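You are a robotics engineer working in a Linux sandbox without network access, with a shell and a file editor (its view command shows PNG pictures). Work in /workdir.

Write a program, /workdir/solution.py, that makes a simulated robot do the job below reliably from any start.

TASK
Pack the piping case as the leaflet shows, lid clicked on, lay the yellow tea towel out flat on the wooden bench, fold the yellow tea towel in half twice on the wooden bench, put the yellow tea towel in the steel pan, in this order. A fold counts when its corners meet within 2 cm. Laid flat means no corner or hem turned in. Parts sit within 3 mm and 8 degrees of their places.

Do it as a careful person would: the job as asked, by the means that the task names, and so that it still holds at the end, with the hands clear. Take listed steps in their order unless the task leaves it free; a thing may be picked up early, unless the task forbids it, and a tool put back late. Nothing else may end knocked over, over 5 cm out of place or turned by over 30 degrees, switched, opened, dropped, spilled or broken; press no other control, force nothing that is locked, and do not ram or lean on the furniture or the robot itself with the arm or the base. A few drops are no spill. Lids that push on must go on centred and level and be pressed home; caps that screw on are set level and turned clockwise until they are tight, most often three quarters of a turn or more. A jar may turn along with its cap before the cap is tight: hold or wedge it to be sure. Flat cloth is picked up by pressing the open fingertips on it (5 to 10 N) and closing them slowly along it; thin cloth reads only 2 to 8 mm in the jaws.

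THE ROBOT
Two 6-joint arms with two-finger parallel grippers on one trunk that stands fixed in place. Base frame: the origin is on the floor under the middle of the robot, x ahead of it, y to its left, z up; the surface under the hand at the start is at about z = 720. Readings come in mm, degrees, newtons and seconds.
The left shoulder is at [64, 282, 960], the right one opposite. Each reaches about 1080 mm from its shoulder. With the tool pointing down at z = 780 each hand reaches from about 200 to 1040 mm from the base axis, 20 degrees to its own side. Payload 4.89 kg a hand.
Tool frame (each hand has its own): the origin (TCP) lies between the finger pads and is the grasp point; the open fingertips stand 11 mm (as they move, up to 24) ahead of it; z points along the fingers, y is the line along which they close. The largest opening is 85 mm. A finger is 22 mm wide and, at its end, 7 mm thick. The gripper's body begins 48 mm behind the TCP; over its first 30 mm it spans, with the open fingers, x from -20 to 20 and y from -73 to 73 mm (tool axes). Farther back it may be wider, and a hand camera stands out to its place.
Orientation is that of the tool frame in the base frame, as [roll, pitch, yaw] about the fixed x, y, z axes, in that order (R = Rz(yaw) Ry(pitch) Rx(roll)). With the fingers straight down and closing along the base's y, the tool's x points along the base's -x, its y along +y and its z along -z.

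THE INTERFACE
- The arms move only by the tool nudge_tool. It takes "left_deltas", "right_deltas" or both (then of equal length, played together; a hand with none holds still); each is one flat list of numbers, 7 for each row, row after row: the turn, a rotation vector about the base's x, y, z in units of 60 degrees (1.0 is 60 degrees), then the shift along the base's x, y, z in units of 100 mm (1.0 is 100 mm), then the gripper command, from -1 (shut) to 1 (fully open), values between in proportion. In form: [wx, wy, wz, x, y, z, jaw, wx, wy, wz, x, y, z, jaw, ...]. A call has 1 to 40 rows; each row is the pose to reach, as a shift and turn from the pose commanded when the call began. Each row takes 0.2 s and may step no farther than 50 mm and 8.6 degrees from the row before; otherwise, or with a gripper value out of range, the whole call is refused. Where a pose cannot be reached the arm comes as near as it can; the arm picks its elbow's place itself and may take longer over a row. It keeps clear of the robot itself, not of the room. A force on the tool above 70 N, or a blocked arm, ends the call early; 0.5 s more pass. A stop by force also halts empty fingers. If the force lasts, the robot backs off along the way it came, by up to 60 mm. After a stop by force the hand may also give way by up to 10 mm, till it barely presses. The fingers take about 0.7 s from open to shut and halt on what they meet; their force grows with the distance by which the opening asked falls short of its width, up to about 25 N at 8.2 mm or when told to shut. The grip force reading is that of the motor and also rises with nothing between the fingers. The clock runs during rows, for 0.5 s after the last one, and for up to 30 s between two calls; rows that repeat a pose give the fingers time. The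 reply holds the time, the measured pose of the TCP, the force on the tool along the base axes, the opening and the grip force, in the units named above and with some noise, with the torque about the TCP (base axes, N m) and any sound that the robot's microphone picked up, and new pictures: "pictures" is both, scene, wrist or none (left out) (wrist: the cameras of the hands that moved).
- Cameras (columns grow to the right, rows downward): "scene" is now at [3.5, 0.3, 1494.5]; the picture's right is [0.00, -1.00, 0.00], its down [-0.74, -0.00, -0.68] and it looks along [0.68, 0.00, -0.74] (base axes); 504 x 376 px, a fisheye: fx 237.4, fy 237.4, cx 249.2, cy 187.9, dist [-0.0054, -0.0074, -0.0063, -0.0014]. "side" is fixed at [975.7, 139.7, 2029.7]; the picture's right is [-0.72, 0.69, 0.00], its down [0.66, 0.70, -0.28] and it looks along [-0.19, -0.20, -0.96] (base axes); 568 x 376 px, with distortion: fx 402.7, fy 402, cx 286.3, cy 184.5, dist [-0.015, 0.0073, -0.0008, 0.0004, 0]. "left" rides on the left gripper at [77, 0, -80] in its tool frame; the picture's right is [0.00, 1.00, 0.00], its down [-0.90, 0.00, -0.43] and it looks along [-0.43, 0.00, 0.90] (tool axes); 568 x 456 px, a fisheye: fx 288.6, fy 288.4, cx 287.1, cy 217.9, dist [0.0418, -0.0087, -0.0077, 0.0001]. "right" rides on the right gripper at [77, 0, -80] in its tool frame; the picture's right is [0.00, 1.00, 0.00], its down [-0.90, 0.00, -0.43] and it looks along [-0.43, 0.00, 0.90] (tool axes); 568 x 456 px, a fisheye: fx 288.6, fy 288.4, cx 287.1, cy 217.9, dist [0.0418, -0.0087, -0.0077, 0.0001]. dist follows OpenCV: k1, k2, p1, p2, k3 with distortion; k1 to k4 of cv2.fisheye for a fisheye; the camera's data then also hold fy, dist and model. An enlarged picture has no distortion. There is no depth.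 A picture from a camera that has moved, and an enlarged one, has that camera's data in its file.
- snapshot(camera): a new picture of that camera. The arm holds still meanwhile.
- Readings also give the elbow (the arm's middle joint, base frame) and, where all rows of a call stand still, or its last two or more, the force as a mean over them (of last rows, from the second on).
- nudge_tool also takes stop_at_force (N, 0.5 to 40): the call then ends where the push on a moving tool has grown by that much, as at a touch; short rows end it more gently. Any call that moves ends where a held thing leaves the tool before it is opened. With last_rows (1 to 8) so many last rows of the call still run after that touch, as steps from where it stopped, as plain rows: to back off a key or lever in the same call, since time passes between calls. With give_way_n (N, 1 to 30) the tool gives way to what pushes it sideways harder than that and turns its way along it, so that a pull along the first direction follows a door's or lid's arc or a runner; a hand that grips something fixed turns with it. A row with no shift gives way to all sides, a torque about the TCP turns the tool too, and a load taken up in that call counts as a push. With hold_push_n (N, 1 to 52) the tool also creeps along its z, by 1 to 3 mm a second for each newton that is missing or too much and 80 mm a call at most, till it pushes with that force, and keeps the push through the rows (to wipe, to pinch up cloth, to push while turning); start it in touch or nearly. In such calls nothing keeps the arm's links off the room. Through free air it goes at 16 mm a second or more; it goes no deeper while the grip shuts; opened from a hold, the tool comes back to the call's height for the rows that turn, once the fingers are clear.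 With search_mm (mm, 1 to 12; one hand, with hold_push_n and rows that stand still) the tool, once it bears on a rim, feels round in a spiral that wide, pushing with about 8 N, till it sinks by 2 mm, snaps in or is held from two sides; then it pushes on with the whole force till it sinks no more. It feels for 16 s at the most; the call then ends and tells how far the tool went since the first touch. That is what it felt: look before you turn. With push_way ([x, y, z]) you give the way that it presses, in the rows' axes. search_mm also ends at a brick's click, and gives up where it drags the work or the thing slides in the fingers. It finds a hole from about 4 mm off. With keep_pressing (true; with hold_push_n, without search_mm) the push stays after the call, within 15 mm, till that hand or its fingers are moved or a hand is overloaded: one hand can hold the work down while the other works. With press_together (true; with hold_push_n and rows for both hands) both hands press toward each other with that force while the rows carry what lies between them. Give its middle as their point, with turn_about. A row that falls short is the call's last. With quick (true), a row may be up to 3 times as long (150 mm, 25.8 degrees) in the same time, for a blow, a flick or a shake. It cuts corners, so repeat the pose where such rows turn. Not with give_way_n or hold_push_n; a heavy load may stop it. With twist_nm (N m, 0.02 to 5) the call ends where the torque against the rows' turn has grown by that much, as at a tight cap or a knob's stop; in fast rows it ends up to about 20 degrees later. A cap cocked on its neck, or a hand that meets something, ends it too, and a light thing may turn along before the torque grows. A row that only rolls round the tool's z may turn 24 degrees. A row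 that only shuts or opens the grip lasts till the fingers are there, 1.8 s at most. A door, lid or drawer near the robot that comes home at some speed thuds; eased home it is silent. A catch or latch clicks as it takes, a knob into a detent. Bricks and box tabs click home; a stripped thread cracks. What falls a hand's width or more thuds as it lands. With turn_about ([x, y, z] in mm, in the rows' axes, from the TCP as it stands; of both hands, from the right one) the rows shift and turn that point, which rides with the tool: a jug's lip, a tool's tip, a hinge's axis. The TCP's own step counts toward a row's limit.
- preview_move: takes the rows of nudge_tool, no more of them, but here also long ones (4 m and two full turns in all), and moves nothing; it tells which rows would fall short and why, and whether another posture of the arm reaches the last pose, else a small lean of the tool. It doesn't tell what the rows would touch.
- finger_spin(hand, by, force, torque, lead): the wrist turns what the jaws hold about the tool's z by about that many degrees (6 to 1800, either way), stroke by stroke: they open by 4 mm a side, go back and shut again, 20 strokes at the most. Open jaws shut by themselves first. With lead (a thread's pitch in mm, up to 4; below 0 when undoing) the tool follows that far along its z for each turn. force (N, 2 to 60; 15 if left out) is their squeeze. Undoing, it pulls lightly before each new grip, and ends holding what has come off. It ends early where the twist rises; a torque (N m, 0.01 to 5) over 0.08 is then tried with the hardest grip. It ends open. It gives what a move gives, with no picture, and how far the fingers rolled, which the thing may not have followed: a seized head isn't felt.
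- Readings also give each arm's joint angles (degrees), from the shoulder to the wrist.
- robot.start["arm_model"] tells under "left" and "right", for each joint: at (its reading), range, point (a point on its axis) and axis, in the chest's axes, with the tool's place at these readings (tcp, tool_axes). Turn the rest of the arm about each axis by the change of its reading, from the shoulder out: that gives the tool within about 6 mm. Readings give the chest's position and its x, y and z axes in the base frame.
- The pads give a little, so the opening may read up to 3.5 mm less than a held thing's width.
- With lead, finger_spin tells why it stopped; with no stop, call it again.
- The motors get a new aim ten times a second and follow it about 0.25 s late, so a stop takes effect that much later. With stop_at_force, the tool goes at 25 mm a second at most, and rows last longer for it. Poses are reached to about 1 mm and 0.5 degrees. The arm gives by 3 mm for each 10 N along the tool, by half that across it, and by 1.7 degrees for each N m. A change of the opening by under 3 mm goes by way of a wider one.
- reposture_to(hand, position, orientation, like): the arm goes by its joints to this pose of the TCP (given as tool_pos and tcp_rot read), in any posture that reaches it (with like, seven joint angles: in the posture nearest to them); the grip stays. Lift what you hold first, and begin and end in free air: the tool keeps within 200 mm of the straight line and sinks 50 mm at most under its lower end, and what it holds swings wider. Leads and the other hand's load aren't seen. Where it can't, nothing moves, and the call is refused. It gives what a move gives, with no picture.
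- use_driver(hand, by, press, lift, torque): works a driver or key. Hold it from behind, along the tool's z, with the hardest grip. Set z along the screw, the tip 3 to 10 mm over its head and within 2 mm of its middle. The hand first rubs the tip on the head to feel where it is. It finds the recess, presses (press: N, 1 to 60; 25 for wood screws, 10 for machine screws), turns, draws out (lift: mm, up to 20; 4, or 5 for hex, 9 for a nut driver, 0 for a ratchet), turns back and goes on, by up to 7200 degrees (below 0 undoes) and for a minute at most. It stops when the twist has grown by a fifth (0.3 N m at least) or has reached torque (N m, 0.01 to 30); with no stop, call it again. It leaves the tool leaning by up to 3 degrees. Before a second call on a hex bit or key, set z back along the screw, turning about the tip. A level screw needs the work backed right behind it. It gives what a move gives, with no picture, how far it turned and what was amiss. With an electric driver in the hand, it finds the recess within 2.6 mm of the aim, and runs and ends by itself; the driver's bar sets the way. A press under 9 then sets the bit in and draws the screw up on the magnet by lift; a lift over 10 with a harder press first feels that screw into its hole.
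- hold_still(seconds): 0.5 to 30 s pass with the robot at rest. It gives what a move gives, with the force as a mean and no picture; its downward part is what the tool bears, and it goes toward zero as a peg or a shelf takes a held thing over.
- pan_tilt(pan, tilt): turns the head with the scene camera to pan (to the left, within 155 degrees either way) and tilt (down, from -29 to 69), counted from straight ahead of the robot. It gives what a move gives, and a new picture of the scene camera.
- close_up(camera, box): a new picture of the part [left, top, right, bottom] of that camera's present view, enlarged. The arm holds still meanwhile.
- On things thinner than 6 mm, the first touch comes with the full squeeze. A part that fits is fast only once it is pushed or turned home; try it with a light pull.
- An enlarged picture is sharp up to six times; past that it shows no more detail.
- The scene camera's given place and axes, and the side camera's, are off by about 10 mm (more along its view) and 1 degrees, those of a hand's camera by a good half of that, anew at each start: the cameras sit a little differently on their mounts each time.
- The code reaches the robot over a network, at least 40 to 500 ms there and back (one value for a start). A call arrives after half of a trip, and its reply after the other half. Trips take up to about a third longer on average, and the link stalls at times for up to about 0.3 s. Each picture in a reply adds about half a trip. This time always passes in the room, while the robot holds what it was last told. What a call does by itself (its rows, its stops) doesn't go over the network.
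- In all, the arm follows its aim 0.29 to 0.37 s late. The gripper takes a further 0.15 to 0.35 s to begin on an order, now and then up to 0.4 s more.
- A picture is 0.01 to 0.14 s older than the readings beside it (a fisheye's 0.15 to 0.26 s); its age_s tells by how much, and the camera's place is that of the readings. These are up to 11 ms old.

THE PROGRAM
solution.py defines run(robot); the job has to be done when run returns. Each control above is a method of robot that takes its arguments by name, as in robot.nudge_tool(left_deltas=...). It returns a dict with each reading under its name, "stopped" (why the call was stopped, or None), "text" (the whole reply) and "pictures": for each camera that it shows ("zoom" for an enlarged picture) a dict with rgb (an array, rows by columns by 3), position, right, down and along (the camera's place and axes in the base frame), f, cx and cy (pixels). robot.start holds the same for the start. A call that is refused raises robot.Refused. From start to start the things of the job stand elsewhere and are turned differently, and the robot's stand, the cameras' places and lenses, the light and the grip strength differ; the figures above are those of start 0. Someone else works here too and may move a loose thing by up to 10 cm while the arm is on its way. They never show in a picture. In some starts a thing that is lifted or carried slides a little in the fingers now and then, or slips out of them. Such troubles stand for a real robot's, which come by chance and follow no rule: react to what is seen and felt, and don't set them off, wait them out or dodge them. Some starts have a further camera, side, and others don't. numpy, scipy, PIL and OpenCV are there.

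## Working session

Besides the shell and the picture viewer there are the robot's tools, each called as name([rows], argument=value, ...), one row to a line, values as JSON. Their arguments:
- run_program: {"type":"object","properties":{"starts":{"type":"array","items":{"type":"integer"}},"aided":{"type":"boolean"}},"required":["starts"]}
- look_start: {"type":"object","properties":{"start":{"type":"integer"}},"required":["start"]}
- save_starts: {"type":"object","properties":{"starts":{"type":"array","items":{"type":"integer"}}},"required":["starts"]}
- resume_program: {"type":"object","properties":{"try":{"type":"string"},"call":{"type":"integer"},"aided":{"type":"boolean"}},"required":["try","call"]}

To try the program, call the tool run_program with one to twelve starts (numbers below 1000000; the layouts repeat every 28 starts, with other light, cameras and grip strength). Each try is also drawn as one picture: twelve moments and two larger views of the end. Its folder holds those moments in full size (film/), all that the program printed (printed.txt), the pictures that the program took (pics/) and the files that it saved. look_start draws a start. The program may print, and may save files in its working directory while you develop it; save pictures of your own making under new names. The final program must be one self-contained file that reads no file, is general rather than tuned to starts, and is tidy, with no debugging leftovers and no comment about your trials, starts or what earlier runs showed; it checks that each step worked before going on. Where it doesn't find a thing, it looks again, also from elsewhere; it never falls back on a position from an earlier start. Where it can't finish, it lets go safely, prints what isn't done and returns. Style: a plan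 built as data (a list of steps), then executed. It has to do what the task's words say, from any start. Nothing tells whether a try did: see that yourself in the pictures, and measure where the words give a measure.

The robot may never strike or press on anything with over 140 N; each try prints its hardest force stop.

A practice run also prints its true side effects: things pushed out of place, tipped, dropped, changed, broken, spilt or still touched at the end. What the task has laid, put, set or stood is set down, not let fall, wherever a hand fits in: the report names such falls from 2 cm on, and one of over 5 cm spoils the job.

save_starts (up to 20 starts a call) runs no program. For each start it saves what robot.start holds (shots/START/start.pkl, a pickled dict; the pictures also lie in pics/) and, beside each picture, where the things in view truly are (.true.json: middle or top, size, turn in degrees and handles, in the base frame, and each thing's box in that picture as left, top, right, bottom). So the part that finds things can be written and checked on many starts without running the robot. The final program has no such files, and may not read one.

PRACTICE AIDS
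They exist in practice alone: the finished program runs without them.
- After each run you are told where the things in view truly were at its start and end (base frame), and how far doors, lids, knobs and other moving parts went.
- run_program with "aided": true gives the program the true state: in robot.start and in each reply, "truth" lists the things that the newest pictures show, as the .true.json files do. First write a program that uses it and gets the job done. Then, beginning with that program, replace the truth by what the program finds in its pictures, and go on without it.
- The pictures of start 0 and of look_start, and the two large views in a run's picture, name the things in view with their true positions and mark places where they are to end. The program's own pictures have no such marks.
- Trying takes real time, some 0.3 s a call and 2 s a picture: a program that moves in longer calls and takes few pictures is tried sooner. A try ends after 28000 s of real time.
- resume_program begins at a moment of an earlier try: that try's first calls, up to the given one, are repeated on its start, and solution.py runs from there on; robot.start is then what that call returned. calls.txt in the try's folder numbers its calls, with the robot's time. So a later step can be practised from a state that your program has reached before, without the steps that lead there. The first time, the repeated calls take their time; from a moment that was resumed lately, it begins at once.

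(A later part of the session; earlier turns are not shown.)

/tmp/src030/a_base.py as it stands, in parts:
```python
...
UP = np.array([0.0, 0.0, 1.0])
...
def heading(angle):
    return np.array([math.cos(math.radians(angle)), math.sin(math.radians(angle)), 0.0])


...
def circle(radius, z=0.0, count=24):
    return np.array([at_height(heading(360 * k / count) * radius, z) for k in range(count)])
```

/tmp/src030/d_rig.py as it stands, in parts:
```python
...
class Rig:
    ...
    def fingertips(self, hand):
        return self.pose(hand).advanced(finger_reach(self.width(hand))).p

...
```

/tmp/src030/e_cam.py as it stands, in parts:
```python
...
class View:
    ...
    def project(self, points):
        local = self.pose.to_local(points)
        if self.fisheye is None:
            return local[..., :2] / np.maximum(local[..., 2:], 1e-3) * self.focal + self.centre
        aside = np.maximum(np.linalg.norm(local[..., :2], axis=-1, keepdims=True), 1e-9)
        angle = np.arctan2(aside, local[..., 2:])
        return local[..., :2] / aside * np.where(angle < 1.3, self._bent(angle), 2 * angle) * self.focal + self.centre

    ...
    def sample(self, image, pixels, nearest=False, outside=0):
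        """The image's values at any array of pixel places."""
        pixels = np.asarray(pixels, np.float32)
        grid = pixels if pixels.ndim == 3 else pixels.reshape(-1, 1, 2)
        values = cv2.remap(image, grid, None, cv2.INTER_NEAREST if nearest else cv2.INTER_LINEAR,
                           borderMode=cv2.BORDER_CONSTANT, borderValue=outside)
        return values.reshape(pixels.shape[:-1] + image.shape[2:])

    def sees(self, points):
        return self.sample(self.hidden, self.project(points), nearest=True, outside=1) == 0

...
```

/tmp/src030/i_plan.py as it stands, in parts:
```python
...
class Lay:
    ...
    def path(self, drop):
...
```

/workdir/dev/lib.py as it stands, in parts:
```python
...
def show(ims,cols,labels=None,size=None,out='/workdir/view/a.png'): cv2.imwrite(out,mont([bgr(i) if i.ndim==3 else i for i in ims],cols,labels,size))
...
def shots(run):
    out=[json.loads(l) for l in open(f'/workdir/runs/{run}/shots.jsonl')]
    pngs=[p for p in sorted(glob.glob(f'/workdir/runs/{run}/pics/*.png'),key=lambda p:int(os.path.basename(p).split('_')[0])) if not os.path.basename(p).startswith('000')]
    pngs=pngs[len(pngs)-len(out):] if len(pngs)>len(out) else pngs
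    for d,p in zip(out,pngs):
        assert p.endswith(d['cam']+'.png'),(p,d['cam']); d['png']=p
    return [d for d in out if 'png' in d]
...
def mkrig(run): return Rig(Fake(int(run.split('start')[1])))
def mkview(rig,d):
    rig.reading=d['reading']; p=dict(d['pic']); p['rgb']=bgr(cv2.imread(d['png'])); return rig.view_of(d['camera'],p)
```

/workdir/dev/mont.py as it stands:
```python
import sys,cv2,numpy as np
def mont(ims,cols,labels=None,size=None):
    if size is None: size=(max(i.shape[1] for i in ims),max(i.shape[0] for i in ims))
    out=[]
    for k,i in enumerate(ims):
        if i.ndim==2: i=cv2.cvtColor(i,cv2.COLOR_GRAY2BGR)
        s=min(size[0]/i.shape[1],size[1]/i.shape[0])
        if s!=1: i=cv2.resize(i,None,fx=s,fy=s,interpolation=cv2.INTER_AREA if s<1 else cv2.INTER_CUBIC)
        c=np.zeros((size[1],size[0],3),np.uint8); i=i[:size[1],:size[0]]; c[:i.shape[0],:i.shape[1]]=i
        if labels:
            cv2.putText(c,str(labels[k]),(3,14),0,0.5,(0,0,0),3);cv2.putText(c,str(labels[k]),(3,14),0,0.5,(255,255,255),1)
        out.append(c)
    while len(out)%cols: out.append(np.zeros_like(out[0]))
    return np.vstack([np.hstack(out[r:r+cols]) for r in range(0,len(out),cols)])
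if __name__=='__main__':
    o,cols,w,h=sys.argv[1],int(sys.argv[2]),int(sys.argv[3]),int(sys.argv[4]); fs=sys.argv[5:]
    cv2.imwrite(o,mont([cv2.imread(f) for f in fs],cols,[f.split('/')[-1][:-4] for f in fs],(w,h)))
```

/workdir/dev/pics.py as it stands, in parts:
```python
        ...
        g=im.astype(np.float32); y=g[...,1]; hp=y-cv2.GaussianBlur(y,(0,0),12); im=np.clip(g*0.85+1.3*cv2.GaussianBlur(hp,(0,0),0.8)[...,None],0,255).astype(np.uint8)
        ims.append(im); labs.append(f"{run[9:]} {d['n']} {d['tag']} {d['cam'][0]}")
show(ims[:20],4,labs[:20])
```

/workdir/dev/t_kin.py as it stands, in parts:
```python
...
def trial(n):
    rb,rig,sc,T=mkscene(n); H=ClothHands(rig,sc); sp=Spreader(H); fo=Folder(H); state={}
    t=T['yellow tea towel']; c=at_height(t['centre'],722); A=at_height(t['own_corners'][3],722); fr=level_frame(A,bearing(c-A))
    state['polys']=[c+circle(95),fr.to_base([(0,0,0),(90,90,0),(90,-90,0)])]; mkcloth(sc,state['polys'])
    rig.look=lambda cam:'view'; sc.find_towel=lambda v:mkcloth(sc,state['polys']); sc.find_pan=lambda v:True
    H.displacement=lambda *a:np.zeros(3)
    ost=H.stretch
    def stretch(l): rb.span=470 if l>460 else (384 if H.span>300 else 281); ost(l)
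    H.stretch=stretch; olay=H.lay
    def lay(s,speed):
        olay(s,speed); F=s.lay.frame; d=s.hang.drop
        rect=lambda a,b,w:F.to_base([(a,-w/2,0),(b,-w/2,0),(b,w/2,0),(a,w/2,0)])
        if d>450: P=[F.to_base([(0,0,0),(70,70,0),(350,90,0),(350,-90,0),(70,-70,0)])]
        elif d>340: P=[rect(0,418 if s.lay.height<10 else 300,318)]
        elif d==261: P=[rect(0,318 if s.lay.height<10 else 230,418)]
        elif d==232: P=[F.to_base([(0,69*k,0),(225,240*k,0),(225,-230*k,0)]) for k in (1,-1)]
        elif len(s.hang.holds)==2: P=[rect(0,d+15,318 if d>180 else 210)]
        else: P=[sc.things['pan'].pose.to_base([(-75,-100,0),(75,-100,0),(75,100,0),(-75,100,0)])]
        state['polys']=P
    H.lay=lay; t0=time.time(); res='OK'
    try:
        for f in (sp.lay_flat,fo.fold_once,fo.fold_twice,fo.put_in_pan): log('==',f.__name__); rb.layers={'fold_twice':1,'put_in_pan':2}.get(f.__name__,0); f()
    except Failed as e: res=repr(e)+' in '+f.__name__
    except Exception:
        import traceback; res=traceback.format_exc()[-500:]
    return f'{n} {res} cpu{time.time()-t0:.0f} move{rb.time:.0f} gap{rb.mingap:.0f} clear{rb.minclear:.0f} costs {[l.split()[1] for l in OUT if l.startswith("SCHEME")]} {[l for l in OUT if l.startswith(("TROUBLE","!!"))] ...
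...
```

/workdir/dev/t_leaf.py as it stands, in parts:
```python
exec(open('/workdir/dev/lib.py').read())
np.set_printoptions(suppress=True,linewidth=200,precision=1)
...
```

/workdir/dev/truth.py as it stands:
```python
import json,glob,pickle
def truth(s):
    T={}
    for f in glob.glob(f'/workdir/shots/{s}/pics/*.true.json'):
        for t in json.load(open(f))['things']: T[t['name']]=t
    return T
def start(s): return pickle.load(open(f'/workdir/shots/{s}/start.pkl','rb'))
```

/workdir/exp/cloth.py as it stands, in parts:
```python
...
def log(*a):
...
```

```bash
cd /workdir; cat > dev/chk.py <<'E'
"""outline measures against true corner gaps"""
import sys,re,glob,numpy as np
R={1:[],2:[],3:[]}
for f in sorted(sum([glob.glob(f'/workdir/runs/{r}_start*/log.txt') for r in sys.argv[1:]],[])):
    stage=''; s=f.split('/')[-2].replace('_start','/')
    for l in open(f):
        if l.startswith('====='): stage=l; pan=False
        if l.startswith('PANMOVED'): pan=True
        m=re.match(r'#(\d+)',l)
        if m: n=m[1]
        if l.startswith('TRUTH watch'): C=np.array(eval(re.search(r'corners (\[\[.*?\]\])',l)[1]),float)
        if l.startswith('FOLD?'):
            a=[np.array(x.split(),float) for x in re.findall(r'\[(.*?)\]',l)]; S=np.sort(a[0]); bl=a[1].max() if len(a)>1 else 0
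            k=1 if 'in half' in stage and 'again' not in stage else 3 if pan else 2
            if k==1: gap=max(np.linalg.norm(C[0]-C[1]),np.linalg.norm(C[3]-C[2])); h,w=210,318
            else: gap=max(np.linalg.norm(p-q) for p in C for q in C); h,w=161,210
            R[k].append((round(gap),s,n,S.astype(int).tolist(),round(np.hypot(2*abs(S[:2]-h).max(),abs(S[2:]-w).max())),round(bl),'pb' if k==2 and 'pan' in stage else ''))
for k in R:
    print('fold',k)
    for r in sorted(R[k]):
        if r[0]<90: print(' ',*r)
E
python dev/chk.py 025 026 027 028 030 | sed 's/, /,/g' | awk '/^fold/{print "\n"$0; c=0; next} {printf "%-52s", $0; if (++c%3==0) print ""}'
```

```text
fold 1
  4 026/124 382 [207,209,318,321] 7 7                 4 026/125 245 [212,212,316,323] 6 8                 4 030/153 258 [210,214,319,319] 8 9               
  4 030/165 372 [208,210,317,321] 5 6                 5 026/113 299 [210,212,321,324] 7 7                 5 026/122 271 [212,213,318,319] 6 7               
  5 030/144 478 [209,210,318,319] 2 6                 6 025/100 283 [210,210,318,318] 0 5                 7 030/144 305 [210,211,316,317] 3 7               
  8 026/118 395 [209,213,319,322] 7 6                 8 030/140 178 [209,213,313,318] 8 10                9 025/98 310 [210,210,314,324] 6 7                
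  9 026/115 313 [208,210,314,320] 6 5                 9 026/125 403 [204,213,320,321] 12 5                11 030/147 378 [207,213,316,319] 6 5              
  23 030/139 338 [209,210,314,330] 12 17              30 026/112 336 [209,213,317,319] 6 6                30 030/154 244 [207,210,317,320] 6 6              
  33 030/154 536 [198,211,304,319] 28 8               47 030/153 571 [206,224,319,349] 42 33            
fold 2
  8 026/122 293 [162,167,210,213] 12 8                8 026/125 435 [160,166,207,213] 10 7                10 030/140 199 [166,166,211,212] 10 10            
  11 030/147 402 [162,164,209,210] 6 6                11 030/165 397 [162,167,208,209] 12 8               17 026/113 320 [157,179,209,215] 36 13            
  17 030/153 289 [162,167,209,217] 14 11              17 030/154 268 [162,173,203,213] 25 10              18 026/115 334 [165,165,206,212] 9 7              
  19 030/154 291 [161,163,202,209] 9 7 pb             21 025/100 301 [164,164,208,214] 7 8                21 026/118 416 [164,167,204,217] 14 9             
  21 030/140 222 [162,164,209,210] 6 14 pb            28 030/165 445 [164,164,202,214] 10 9 pb            29 026/124 417 [165,169,208,216] 17 15            
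  29 030/153 312 [164,166,185,221] 27 14 pb           29 030/165 422 [165,166,186,213] 26 11 pb           30 026/112 368 [163,168,207,217] 16 11            
  31 030/153 333 [161,165,187,218] 24 11 pb           42 030/140 243 [157,165,210,214] 9 9 pb             42 030/140 251 [158,164,210,214] 7 8 pb           
  42 030/140 259 [158,165,209,213] 9 9 pb             50 030/154 574 [152,184,208,230] 50 28              56 030/139 370 [160,170,195,215] 23 10            

fold 3
  15 030/154 313 [162,165,185,212] 26 16              22 030/165 467 [163,171,187,214] 30 11              24 030/153 355 [161,163,179,215] 31 13            
```

```bash
cd /workdir; for s in 153 154 165 140; do echo == $s; awk '/^===== fold the towel in half again/{f=1} /^===== lay the towel/{if(g)exit} f&&/^(TRUTH (watch|gather|overpan)|GVARY|  GATHER|  BARE|PUTBACK|  tips|PAN)/{g=1; print}' runs/030_start$s/log.txt | sed 's/d01,32,03,12,02,13//; s/, /,/g' | cut -c1-170; done
```

```text
== 153
  tips [[634,-39,743],[633,-183,741]]
TRUTH watch open 0.27 top 741.0 corners [[500,0,726],[493,0,722],[507,9,722],[505,8,721]]  [8,2,11,17,12,14]
GVARY o84 f7 s5
  GATHER right 14.0 36.7
  BARE 1.0 1.0 13.2 [503.0,-4.0,722.0]
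TRUTH gather open 0.21 top 807.0 corners [[497,-65,788],[492,-68,787],[504,-71,780],[504,-71,774]]  [6,6,17,14,12,18]
  tips [[517,-75,776]]
PUTBACK
TRUTH watch open 0.24 top 751.0 corners [[490,5,732],[487,2,728],[502,-4,721],[510,-14,723]]  [6,13,29,18,19,28]
GVARY o64 f7 s5
  GATHER right 14.3 36.6
  BARE 1.0 1.0 11.5 [502.0,-5.0,722.0]
TRUTH gather open 0.2 top 809.0 corners [[500,-50,783],[493,-54,780],[509,-53,778],[514,-52,781]]  [9,6,14,16,11,21]
  tips [[527,-51,775]]
PUTBACK
TRUTH watch open 0.25 top 747.0 corners [[491,9,728],[484,-9,721],[500,-18,721],[506,-17,722]]  [21,6,31,18,29,23]
GVARY o64 f12 s7
  GATHER right 9.9 31.7
  BARE 1.0 1.0 9.5 [499.0,-6.0,722.0]
TRUTH gather open 0.19 top 806.0 corners [[503,-51,773],[494,-54,772],[505,-53,770],[512,-51,779]]  [10,12,11,11,4,20]
  tips [[525,-50,772]]
PANMOVED? True [ 22. -34.   0.]
TRUTH overpan open 0.08 top 947.0 corners [[704,-536,913],[698,-526,911],[701,-535,909],[704,-543,918]]  [12,12,9,10,5,19]
TRUTH watch open 0.25 top 755.0 corners [[837,-407,731],[828,-401,725],[818,-416,725],[822,-424,728]]  [12,9,23,18,22,24]
PAN? [[-101.0,100.0],[-78.0,-114.0],[75.0,-63.0],[61.0,115.0]]
== 154
  tips [[685,63,745],[684,-78,741]]
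TRUTH watch open 0.27 top 741.0 corners [[555,-119,722],[555,-119,726],[543,-114,724],[558,-118,730]]  [4,17,9,13,13,5]
GVARY o64 f7 s5
  GATHER right 11.3 20.7
  BARE 1.0 1.0 9.6 [548.0,-110.0,722.0]
TRUTH gather open 0.22 top 809.0 corners [[557,-61,774],[558,-62,776],[544,-69,788],[560,-67,792]]  [2,17,19,20,21,17]
  tips [[566,-60,776]]
PUTBACK
TRUTH watch open 0.26 top 738.0 corners [[548,-99,727],[550,-102,726],[540,-98,731],[556,-107,725]]  [4,19,11,12,9,8]
GVARY o84 f12 s5
  GATHER right 10.7 20.2
  BARE 1.0 1.0 10.0 [553.0,-97.0,722.0]
TRUTH gather open 0.2 top 808.0 corners [[562,-31,787],[563,-34,787],[552,-34,793],[567,-32,775]]  [3,24,13,13,12,13]
  tips [[579,-29,771]]
PANMOVED? True [  4. -45.   0.]
TRUTH overpan open 0.1 top 970.0 corners [[841,-322,949],[841,-324,949],[834,-313,957],[842,-327,939]]  [2,24,11,15,14,10]
TRUTH watch open 0.25 top 747.0 corners [[631,-345,727],[631,-344,729],[629,-338,731],[631,-353,732]]  [2,15,9,7,8,9]
PAN? [[-89.0,84.0],[-100.0,-128.0],[64.0,-111.0],[73.0,75.0]]
== 165
  tips [[570,213,743],[570,71,743]]
TRUTH watch open 0.27 top 734.0 corners [[434,36,724],[441,32,721],[440,32,726],[432,37,725]]  [9,9,2,5,7,11]
GVARY o84 f7 s5
  GATHER right 10.3 33.3
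  BARE 1.0 1.0 9.7 [442.0,43.0,722.0]
TRUTH gather open 0.21 top 809.0 corners [[436,111,780],[447,112,780],[439,107,785],[435,108,782]]  [11,5,4,11,7,13]
  tips [[460,113,774]]
PUTBACK
TRUTH watch open 0.25 top 752.0 corners [[430,77,722],[450,91,721],[438,67,724],[430,71,726]]  [24,9,7,27,13,29]
GVARY o48 f7 s7
  GATHER right 7.6 34.6
  BARE 1.0 1.0 6.7 [441.0,77.0,722.0]
TRUTH gather open 0.22 top 809.0 corners [[440,110,775],[460,96,764],[440,105,792],[437,109,782]]  [27,11,8,36,18,32]
  tips [[464,107,775]]
PUTBACK
TRUTH watch open 0.26 top 743.0 corners [[428,64,724],[450,50,721],[437,61,722],[428,65,731]]  [26,13,7,17,10,28]
GVARY o64 f7 s7
  GATHER right 8.0 37.5
  BARE 1.0 1.0 8.0 [439.0,65.0,722.0]
TRUTH gather open 0.22 top 808.0 corners [[437,113,780],[457,111,775],[446,110,778],[435,110,786]]  [21,14,7,11,10,25]
  tips [[463,112,775]]
PANMOVED? True [ -3. -14.   0.]
TRUTH overpan open 0.1 top 978.0 corners [[730,-235,948],[737,-255,943],[732,-243,949],[729,-233,957]]  [22,13,9,14,8,27]
TRUTH watch open 0.26 top 759.0 corners [[512,-189,725],[526,-203,731],[525,-192,743],[511,-191,729]]  [21,20,5,16,22,19]
PAN? [[-90.0,109.0],[-95.0,-105.0],[68.0,-109.0],[78.0,77.0]]
== 140
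  tips [[634,-4,742],[635,-147,745]]
TRUTH watch open 0.27 top 740.0 corners [[503,-184,721],[502,-186,723],[499,-184,723],[508,-188,726]]  [3,10,8,4,4,7]
GVARY o84 f12 s7
  GATHER right 15.7 39.0
  BARE 1.0 1.0 15.3 [508.0,-181.0,722.0]
TRUTH gather open 0.24 top 809.0 corners [[504,-161,721],[506,-114,771],[500,-117,777],[509,-118,782]]  [69,10,75,9,71,12]
  tips [[526,-109,773]]
PUTBACK
TRUTH watch open 0.26 top 756.0 corners [[513,-248,723],[517,-227,723],[511,-231,725],[520,-232,730]]  [21,10,19,7,17,9]
GVARY o48 f12 s5
  GATHER right 3.4 38.6
  BARE 1.0 0.54 3.4 [517.0,-237.0,722.0]
TRUTH gather open 0.25 top 793.0 corners [[519,-242,735],[531,-201,774],[511,-207,788],[517,-205,791]]  [58,7,67,25,64,22]
  tips [[528,-200,774]]
TRUTH watch open 0.26 top 751.0 corners [[519,-274,726],[535,-260,726],[508,-234,733],[516,-239,732]]  [21,9,36,38,42,29]
GVARY o48 f12 s5
TRUTH watch open 0.26 top 751.0 corners [[519,-274,726],[535,-260,726],[508,-234,733],[516,-239,732]]  [21,9,36,38,42,29]
GVARY o48 f7 s7
TRUTH watch open 0.26 top 751.0 corners [[519,-274,726],[535,-260,726],[508,-234,733],[516,-239,732]]  [21,9,36,38,42,29]
```

```bash
cd /workdir; python - <<'E'
exec(open('dev/lib.py').read())
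def log(*a): pass
ims=[];labs=[]
for run,lo,hi in (('030_start153',286,360),('030_start154',265,316),('030_start165',394,470)):
    rig=mkrig(run)
    for d in shots(run):
        if lo<=d['n']<=hi and d['tag'] in('gather','slantzoom','overpan'):
            v=mkview(rig,d); im=v.rgb.copy(); t=d['truth'].get('yellow tea towel')
            for k,q in enumerate(t['own_corners'] if t else []):
                p=tuple(int(x) for x in v.project(np.array(q,float))); cv2.circle(im,p,2,(255,0,0),-1); cv2.putText(im,str(k),(p[0]+3,p[1]-3),0,0.6,(0,0,255),1)
            ims.append(cv2.resize(im,(340,280))); labs.append(f"{run[9:]} {d['n']} {d['tag']}")
show(ims[:25],5,labs[:25])
E
```

```text
(no output)
```

View /workdir/view/a.png

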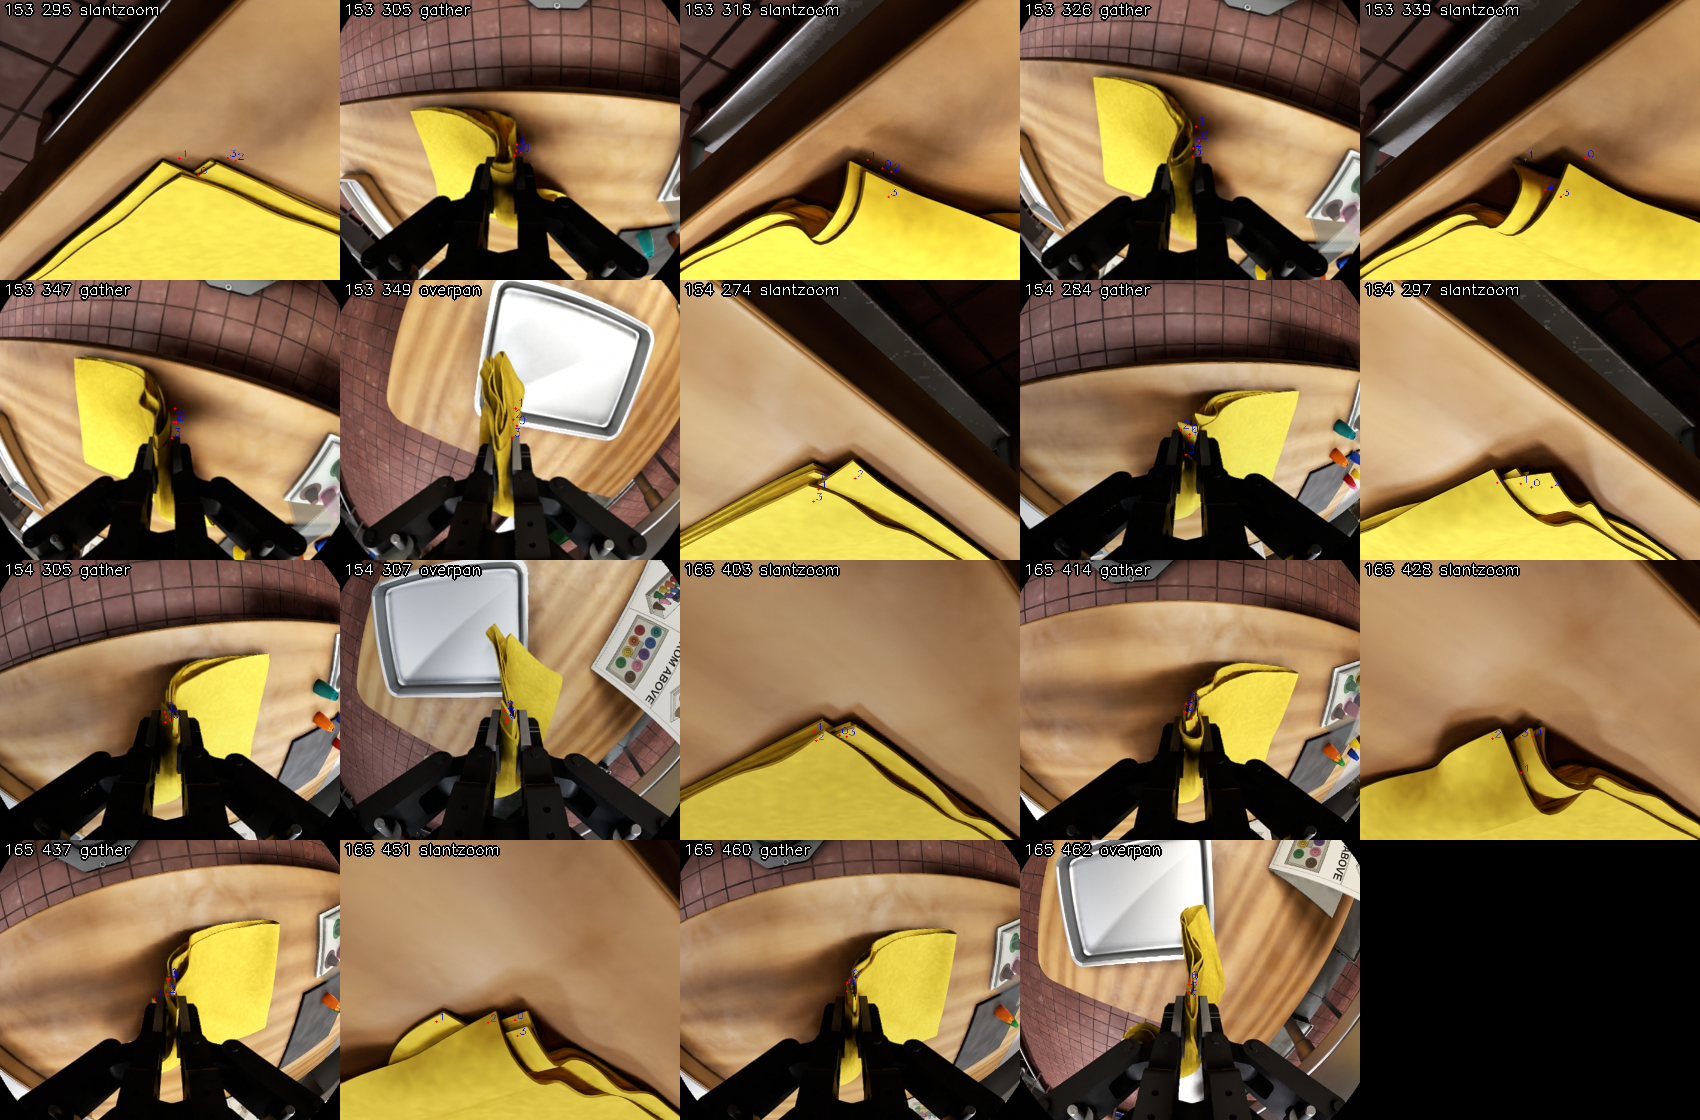

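```bash
cd /workdir; cat > dev/bare.py <<'E'
exec(open('/workdir/dev/lib.py').read())
import re
def log(*a): pass
ims=[];labs=[]
for run in sorted(os.listdir('runs')):
    if not run.startswith(tuple(sys.argv[1:])) or not os.path.exists(f'runs/{run}/shots.jsonl'): continue
    L=open(f'runs/{run}/log.txt').read().split('\n'); rig=None
    for i,l in enumerate(L):
        if l.startswith('GVARY'): op=int(re.search(r'o(\d+)',l)[1])
        if l.startswith('SCHEME'): sch=l
        m=re.match(r'#(\d+)',l)
        if m: n=int(m[1])
        if l.startswith('  BARE'):
            if rig is None: rig=mkrig(run); S={d['n']:d for d in shots(run)}
            d=S[n]; v=mkview(rig,d); a=re.search(r"\((\[.*?\]), (-?\d+)\)",sch); p=np.array(eval(a[1]),float); yaw=float(a[2]); hand=d['camera']
            C=np.array(d['truth']['yellow tea towel']['own_corners']); inward=np.cross(UP,heading(yaw)); inward*=np.sign(inward@(rig.fingertips(hand)-p))
            free=p+heading(yaw)*30-inward*(op/2-8)
            u,w=np.meshgrid(np.arange(-30,110,.6),np.arange(-40,110,.6)); P=free+u[...,None]*inward-w[...,None]*heading(yaw)
            im=v.sample(v.rgb,v.project(P)).copy(); im[~v.sees(P)]//=3
            cv2.rectangle(im,(50,67),(400,400),(0,0,255),1)
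            ims.append(im); labs.append(f"{run[9:]} o{op} w{l.split()[3]} {'LOST' if C[:,2].min()<745 else ''}")
show(ims,6,labs)
E
python dev/bare.py 030
```

```text
(no output)
```

View /workdir/view/a.png

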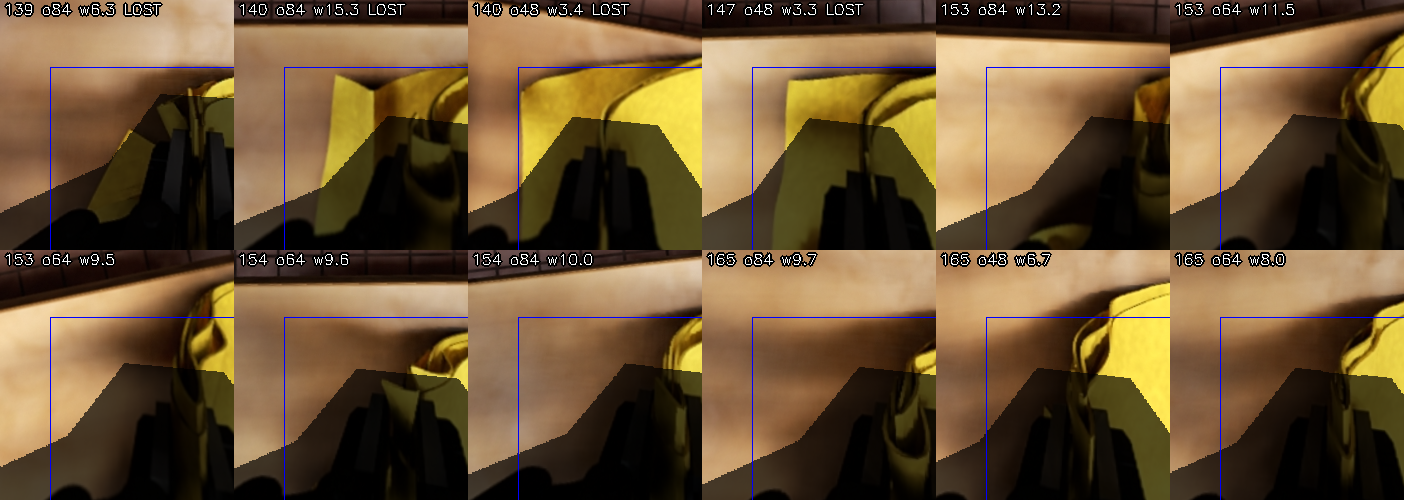

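```bash
cd /workdir; n=$(grep -n -m1 'not in sight' runs/030_start142/log.txt | cut -d: -f1); sed -n "$((n-56)),$((n-12))p" runs/030_start142/log.txt | grep -v -E 'snaps|  box|shift' | cut -c1-250 | sed 's/, /,/g'; grep -h -A12 'in half again' runs/030_start{140,147,153,154,165,139}/log.txt | grep PINCH | tr '\n' ';'
```

```text
  plan 8 8 5 [418,407,460,529,391] 2
SCHEME 391 {'left': ([598,-476,721],-223)} [278. -16.] 180  20.0 269 {'r': [0,0,0,0,0,0,0,0,0,12,35,35,35,12],'l': [40,48,48,48,60,48,48,24,0,12,35,35,35,0]}
#480 t1144 r2103 nudge  l8 [592.8,-470.2,831.7] F[0.0,0.0,-0.4] w48.3 g0.0 
#482 t1146 r2107 nudge  l6 [586.9,-471.8,761.1] F[-1.1,0.3,-1.0] w48.3 g0.1 
#483 t1148 r2111 nudge  l7 [588.1,-471.4,745.6] F[-0.9,-0.4,0.7] w48.3 g0.6 stopped in row 7 (left hand): the force on the tool changed 
#484 t1152 r2118 nudge  l9 [587.3,-470.4,747.7] F[1.28,1.12,7.4] w7.7 g0.9 
#485 t1154 r2121 nudge  l1 [586.7,-470.8,747.4] F[0.7,0.2,6.3] w1.3 g24.3 
  PINCH left 0 1.3 24.3 0 7.0
#486 t1155 r2123 nudge  l5 [586.9,-470.6,747.7] F[1.0,-0.1,1.8] w1.0 g23.3 stopped in row 2 (left hand): the force on the tool changed 
#487 t1158 r2129 nudge  l10 [586.7,-470.6,745.4] F[-0.2,-0.47,1.92] w48.1 g0.1 
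#488 t1159 r2131 nudge  l1 [586.6,-470.5,745.3] F[-0.48,-0.29,2.59] w48.1 g0.1 
#489 t1161 r2134 nudge  l2 [586.5,-470.5,744.5] F[-0.08,-0.31,1.57] w55.8 g0.1 
#490 t1162 r2136 nudge  l4 [587.0,-469.7,769.7] F[-1.1,0.2,0.9] w55.8 g0.0 
#491 t1164 r2139 nudge  l2 [589.1,-474.1,762.3] F[0.4,0.3,-0.8] w52.0 g0.1 
#492 t1166 r2142 nudge  l7 [589.9,-474.7,745.2] F[-0.1,-0.5,1.1] w52.0 g0.1 stopped in row 7 (left hand): the force on the tool changed 
#493 t1170 r2149 nudge  l9 [590.7,-473.9,747.6] F[1.4,1.51,8.79] w6.5 g2.8 
#494 t1176 r2160 nudge  l1 [590.8,-473.8,747.4] F[-0.2,0.3,7.1] w0.0 g20.0 
  PINCH left 1 0.0 20.0 1 7.0
#495 t1178 r2164 nudge  l2 [591.0,-473.9,748.3] F[-0.08,-0.06,1.1] w8.0 g0.0 
#496 t1180 r2167 nudge  l4 [589.7,-473.8,766.2] F[-0.1,0.9,-0.7] w8.0 g0.0 
#497 t1182 r2170 nudge  l2 [592.1,-476.6,763.2] F[-0.1,-0.5,-0.1] w56.8 g0.0 
#498 t1184 r2175 nudge  l7 [593.3,-476.4,744.4] F[1.6,-0.2,0.4] w56.8 g0.6 stopped in row 7 (left hand): the force on the tool changed 
#499 t1190 r2186 nudge  l10 [592.9,-477.6,747.2] F[0.64,1.01,10.24] w8.0 g0.0 
#500 t1191 r2189 nudge  l1 [593.3,-476.9,747.2] F[1.6,-0.4,9.0] w3.7 g29.0 
  PINCH left 2 3.7 29.0 2 7.0
#501 t1196 r2203 nudge  l20 [787.8,-297.0,1134.3] F[0.17,0.26,-0.17] w3.7 g28.7 r20 [807.4,-493.2,1140.6] F[0.0,0.23,0.09] w2.2 g27.7 
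#502 t1199 r2210 nudge  l40 [787.0,-274.7,1133.4] F[0.3,-2.0,-0.2] w3.7 g28.8 r40 [808.1,-514.9,1141.3] F[0.8,2.7,-0.9] w2.2 g27.4 stopped in row 12 (right hand): the force on the tool change
  span 230 expected 269
#503 t0 r2212 close scene  2.91 times; it has an f,cx and cy of its own:
TRUTH taut open 0.17 top 1135.0 corners [[740,-247,1039],[812,-530,1088],[781,-256,1099],[833,-227,825]] d01,32,03,12,02,13 [296,280,234,276,73,402]
  tips [[805,-284,1121],[808,-514,1117]]
#504 t1200 r2215 nudge  l2 [789.1,-276.1,1140.2] F[0.3,-0.8,-1.3] w3.7 g28.7 r2 [807.6,-513.3,1142.5] F[1.2,1.0,0.1] w2.2 g27.1 
#505 t1206 r2232 nudge  l25 [402.0,-289.2,761.9] F[0.5,-0.9,-0.7] w3.7 g28.3 r25 [408.0,-518.0,766.3] F[0.4,0.3,-0.3] w2.2 g26.4 
TRUTH laid open 0.36 top 775.0 corners [[385,-267,685],[394,-517,710],[385,-264,758],[662,-210,721]] d01,32,03,12,02,13 [251,285,285,258,73,408]
  tips [[401,-289,737],[404,-514,742]]
#508 t1210 r2244 nudge  l4 [402.1,-289.0,761.7] F[0.04,-0.19,-0.16] w46.0 g0.0 r4 [408.1,-518.1,766.3] F[-0.21,0.08,-0.13] w46.1 g0.1 
#509 t1212 r2245 nudge  l6 [404.0,-289.2,839.9] F[0.6,0.5,0.3] w46.0 g0.1 r6 [407.5,-517.7,839.2] F[0.2,-0.4,-0.6] w46.1 g0.0 
#510 t1218 r2248 nudge  l27 [389.1,590.3,1128.7] F[0.6,-0.5,-0.1] w46.0 g0.1 
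#511 t1221 r2250 nudge  r11 [607.3,-399.6,1063.2] F[-0.1,0.9,-0.4] w85.0 g0.1 
#513 t1225 r2253 nudge  r12 [723.6,-774.2,1053.2] F[0.2,0.0,0.0] w85.0 g0.1 
  PINCH right 0 4.1 27.8 0 9;  PINCH left 0 6.2 26.3 0 13;  PINCH right 0 3.1 21.0 0 13;  PINCH right 0 2.2 23.0 0 13;
```

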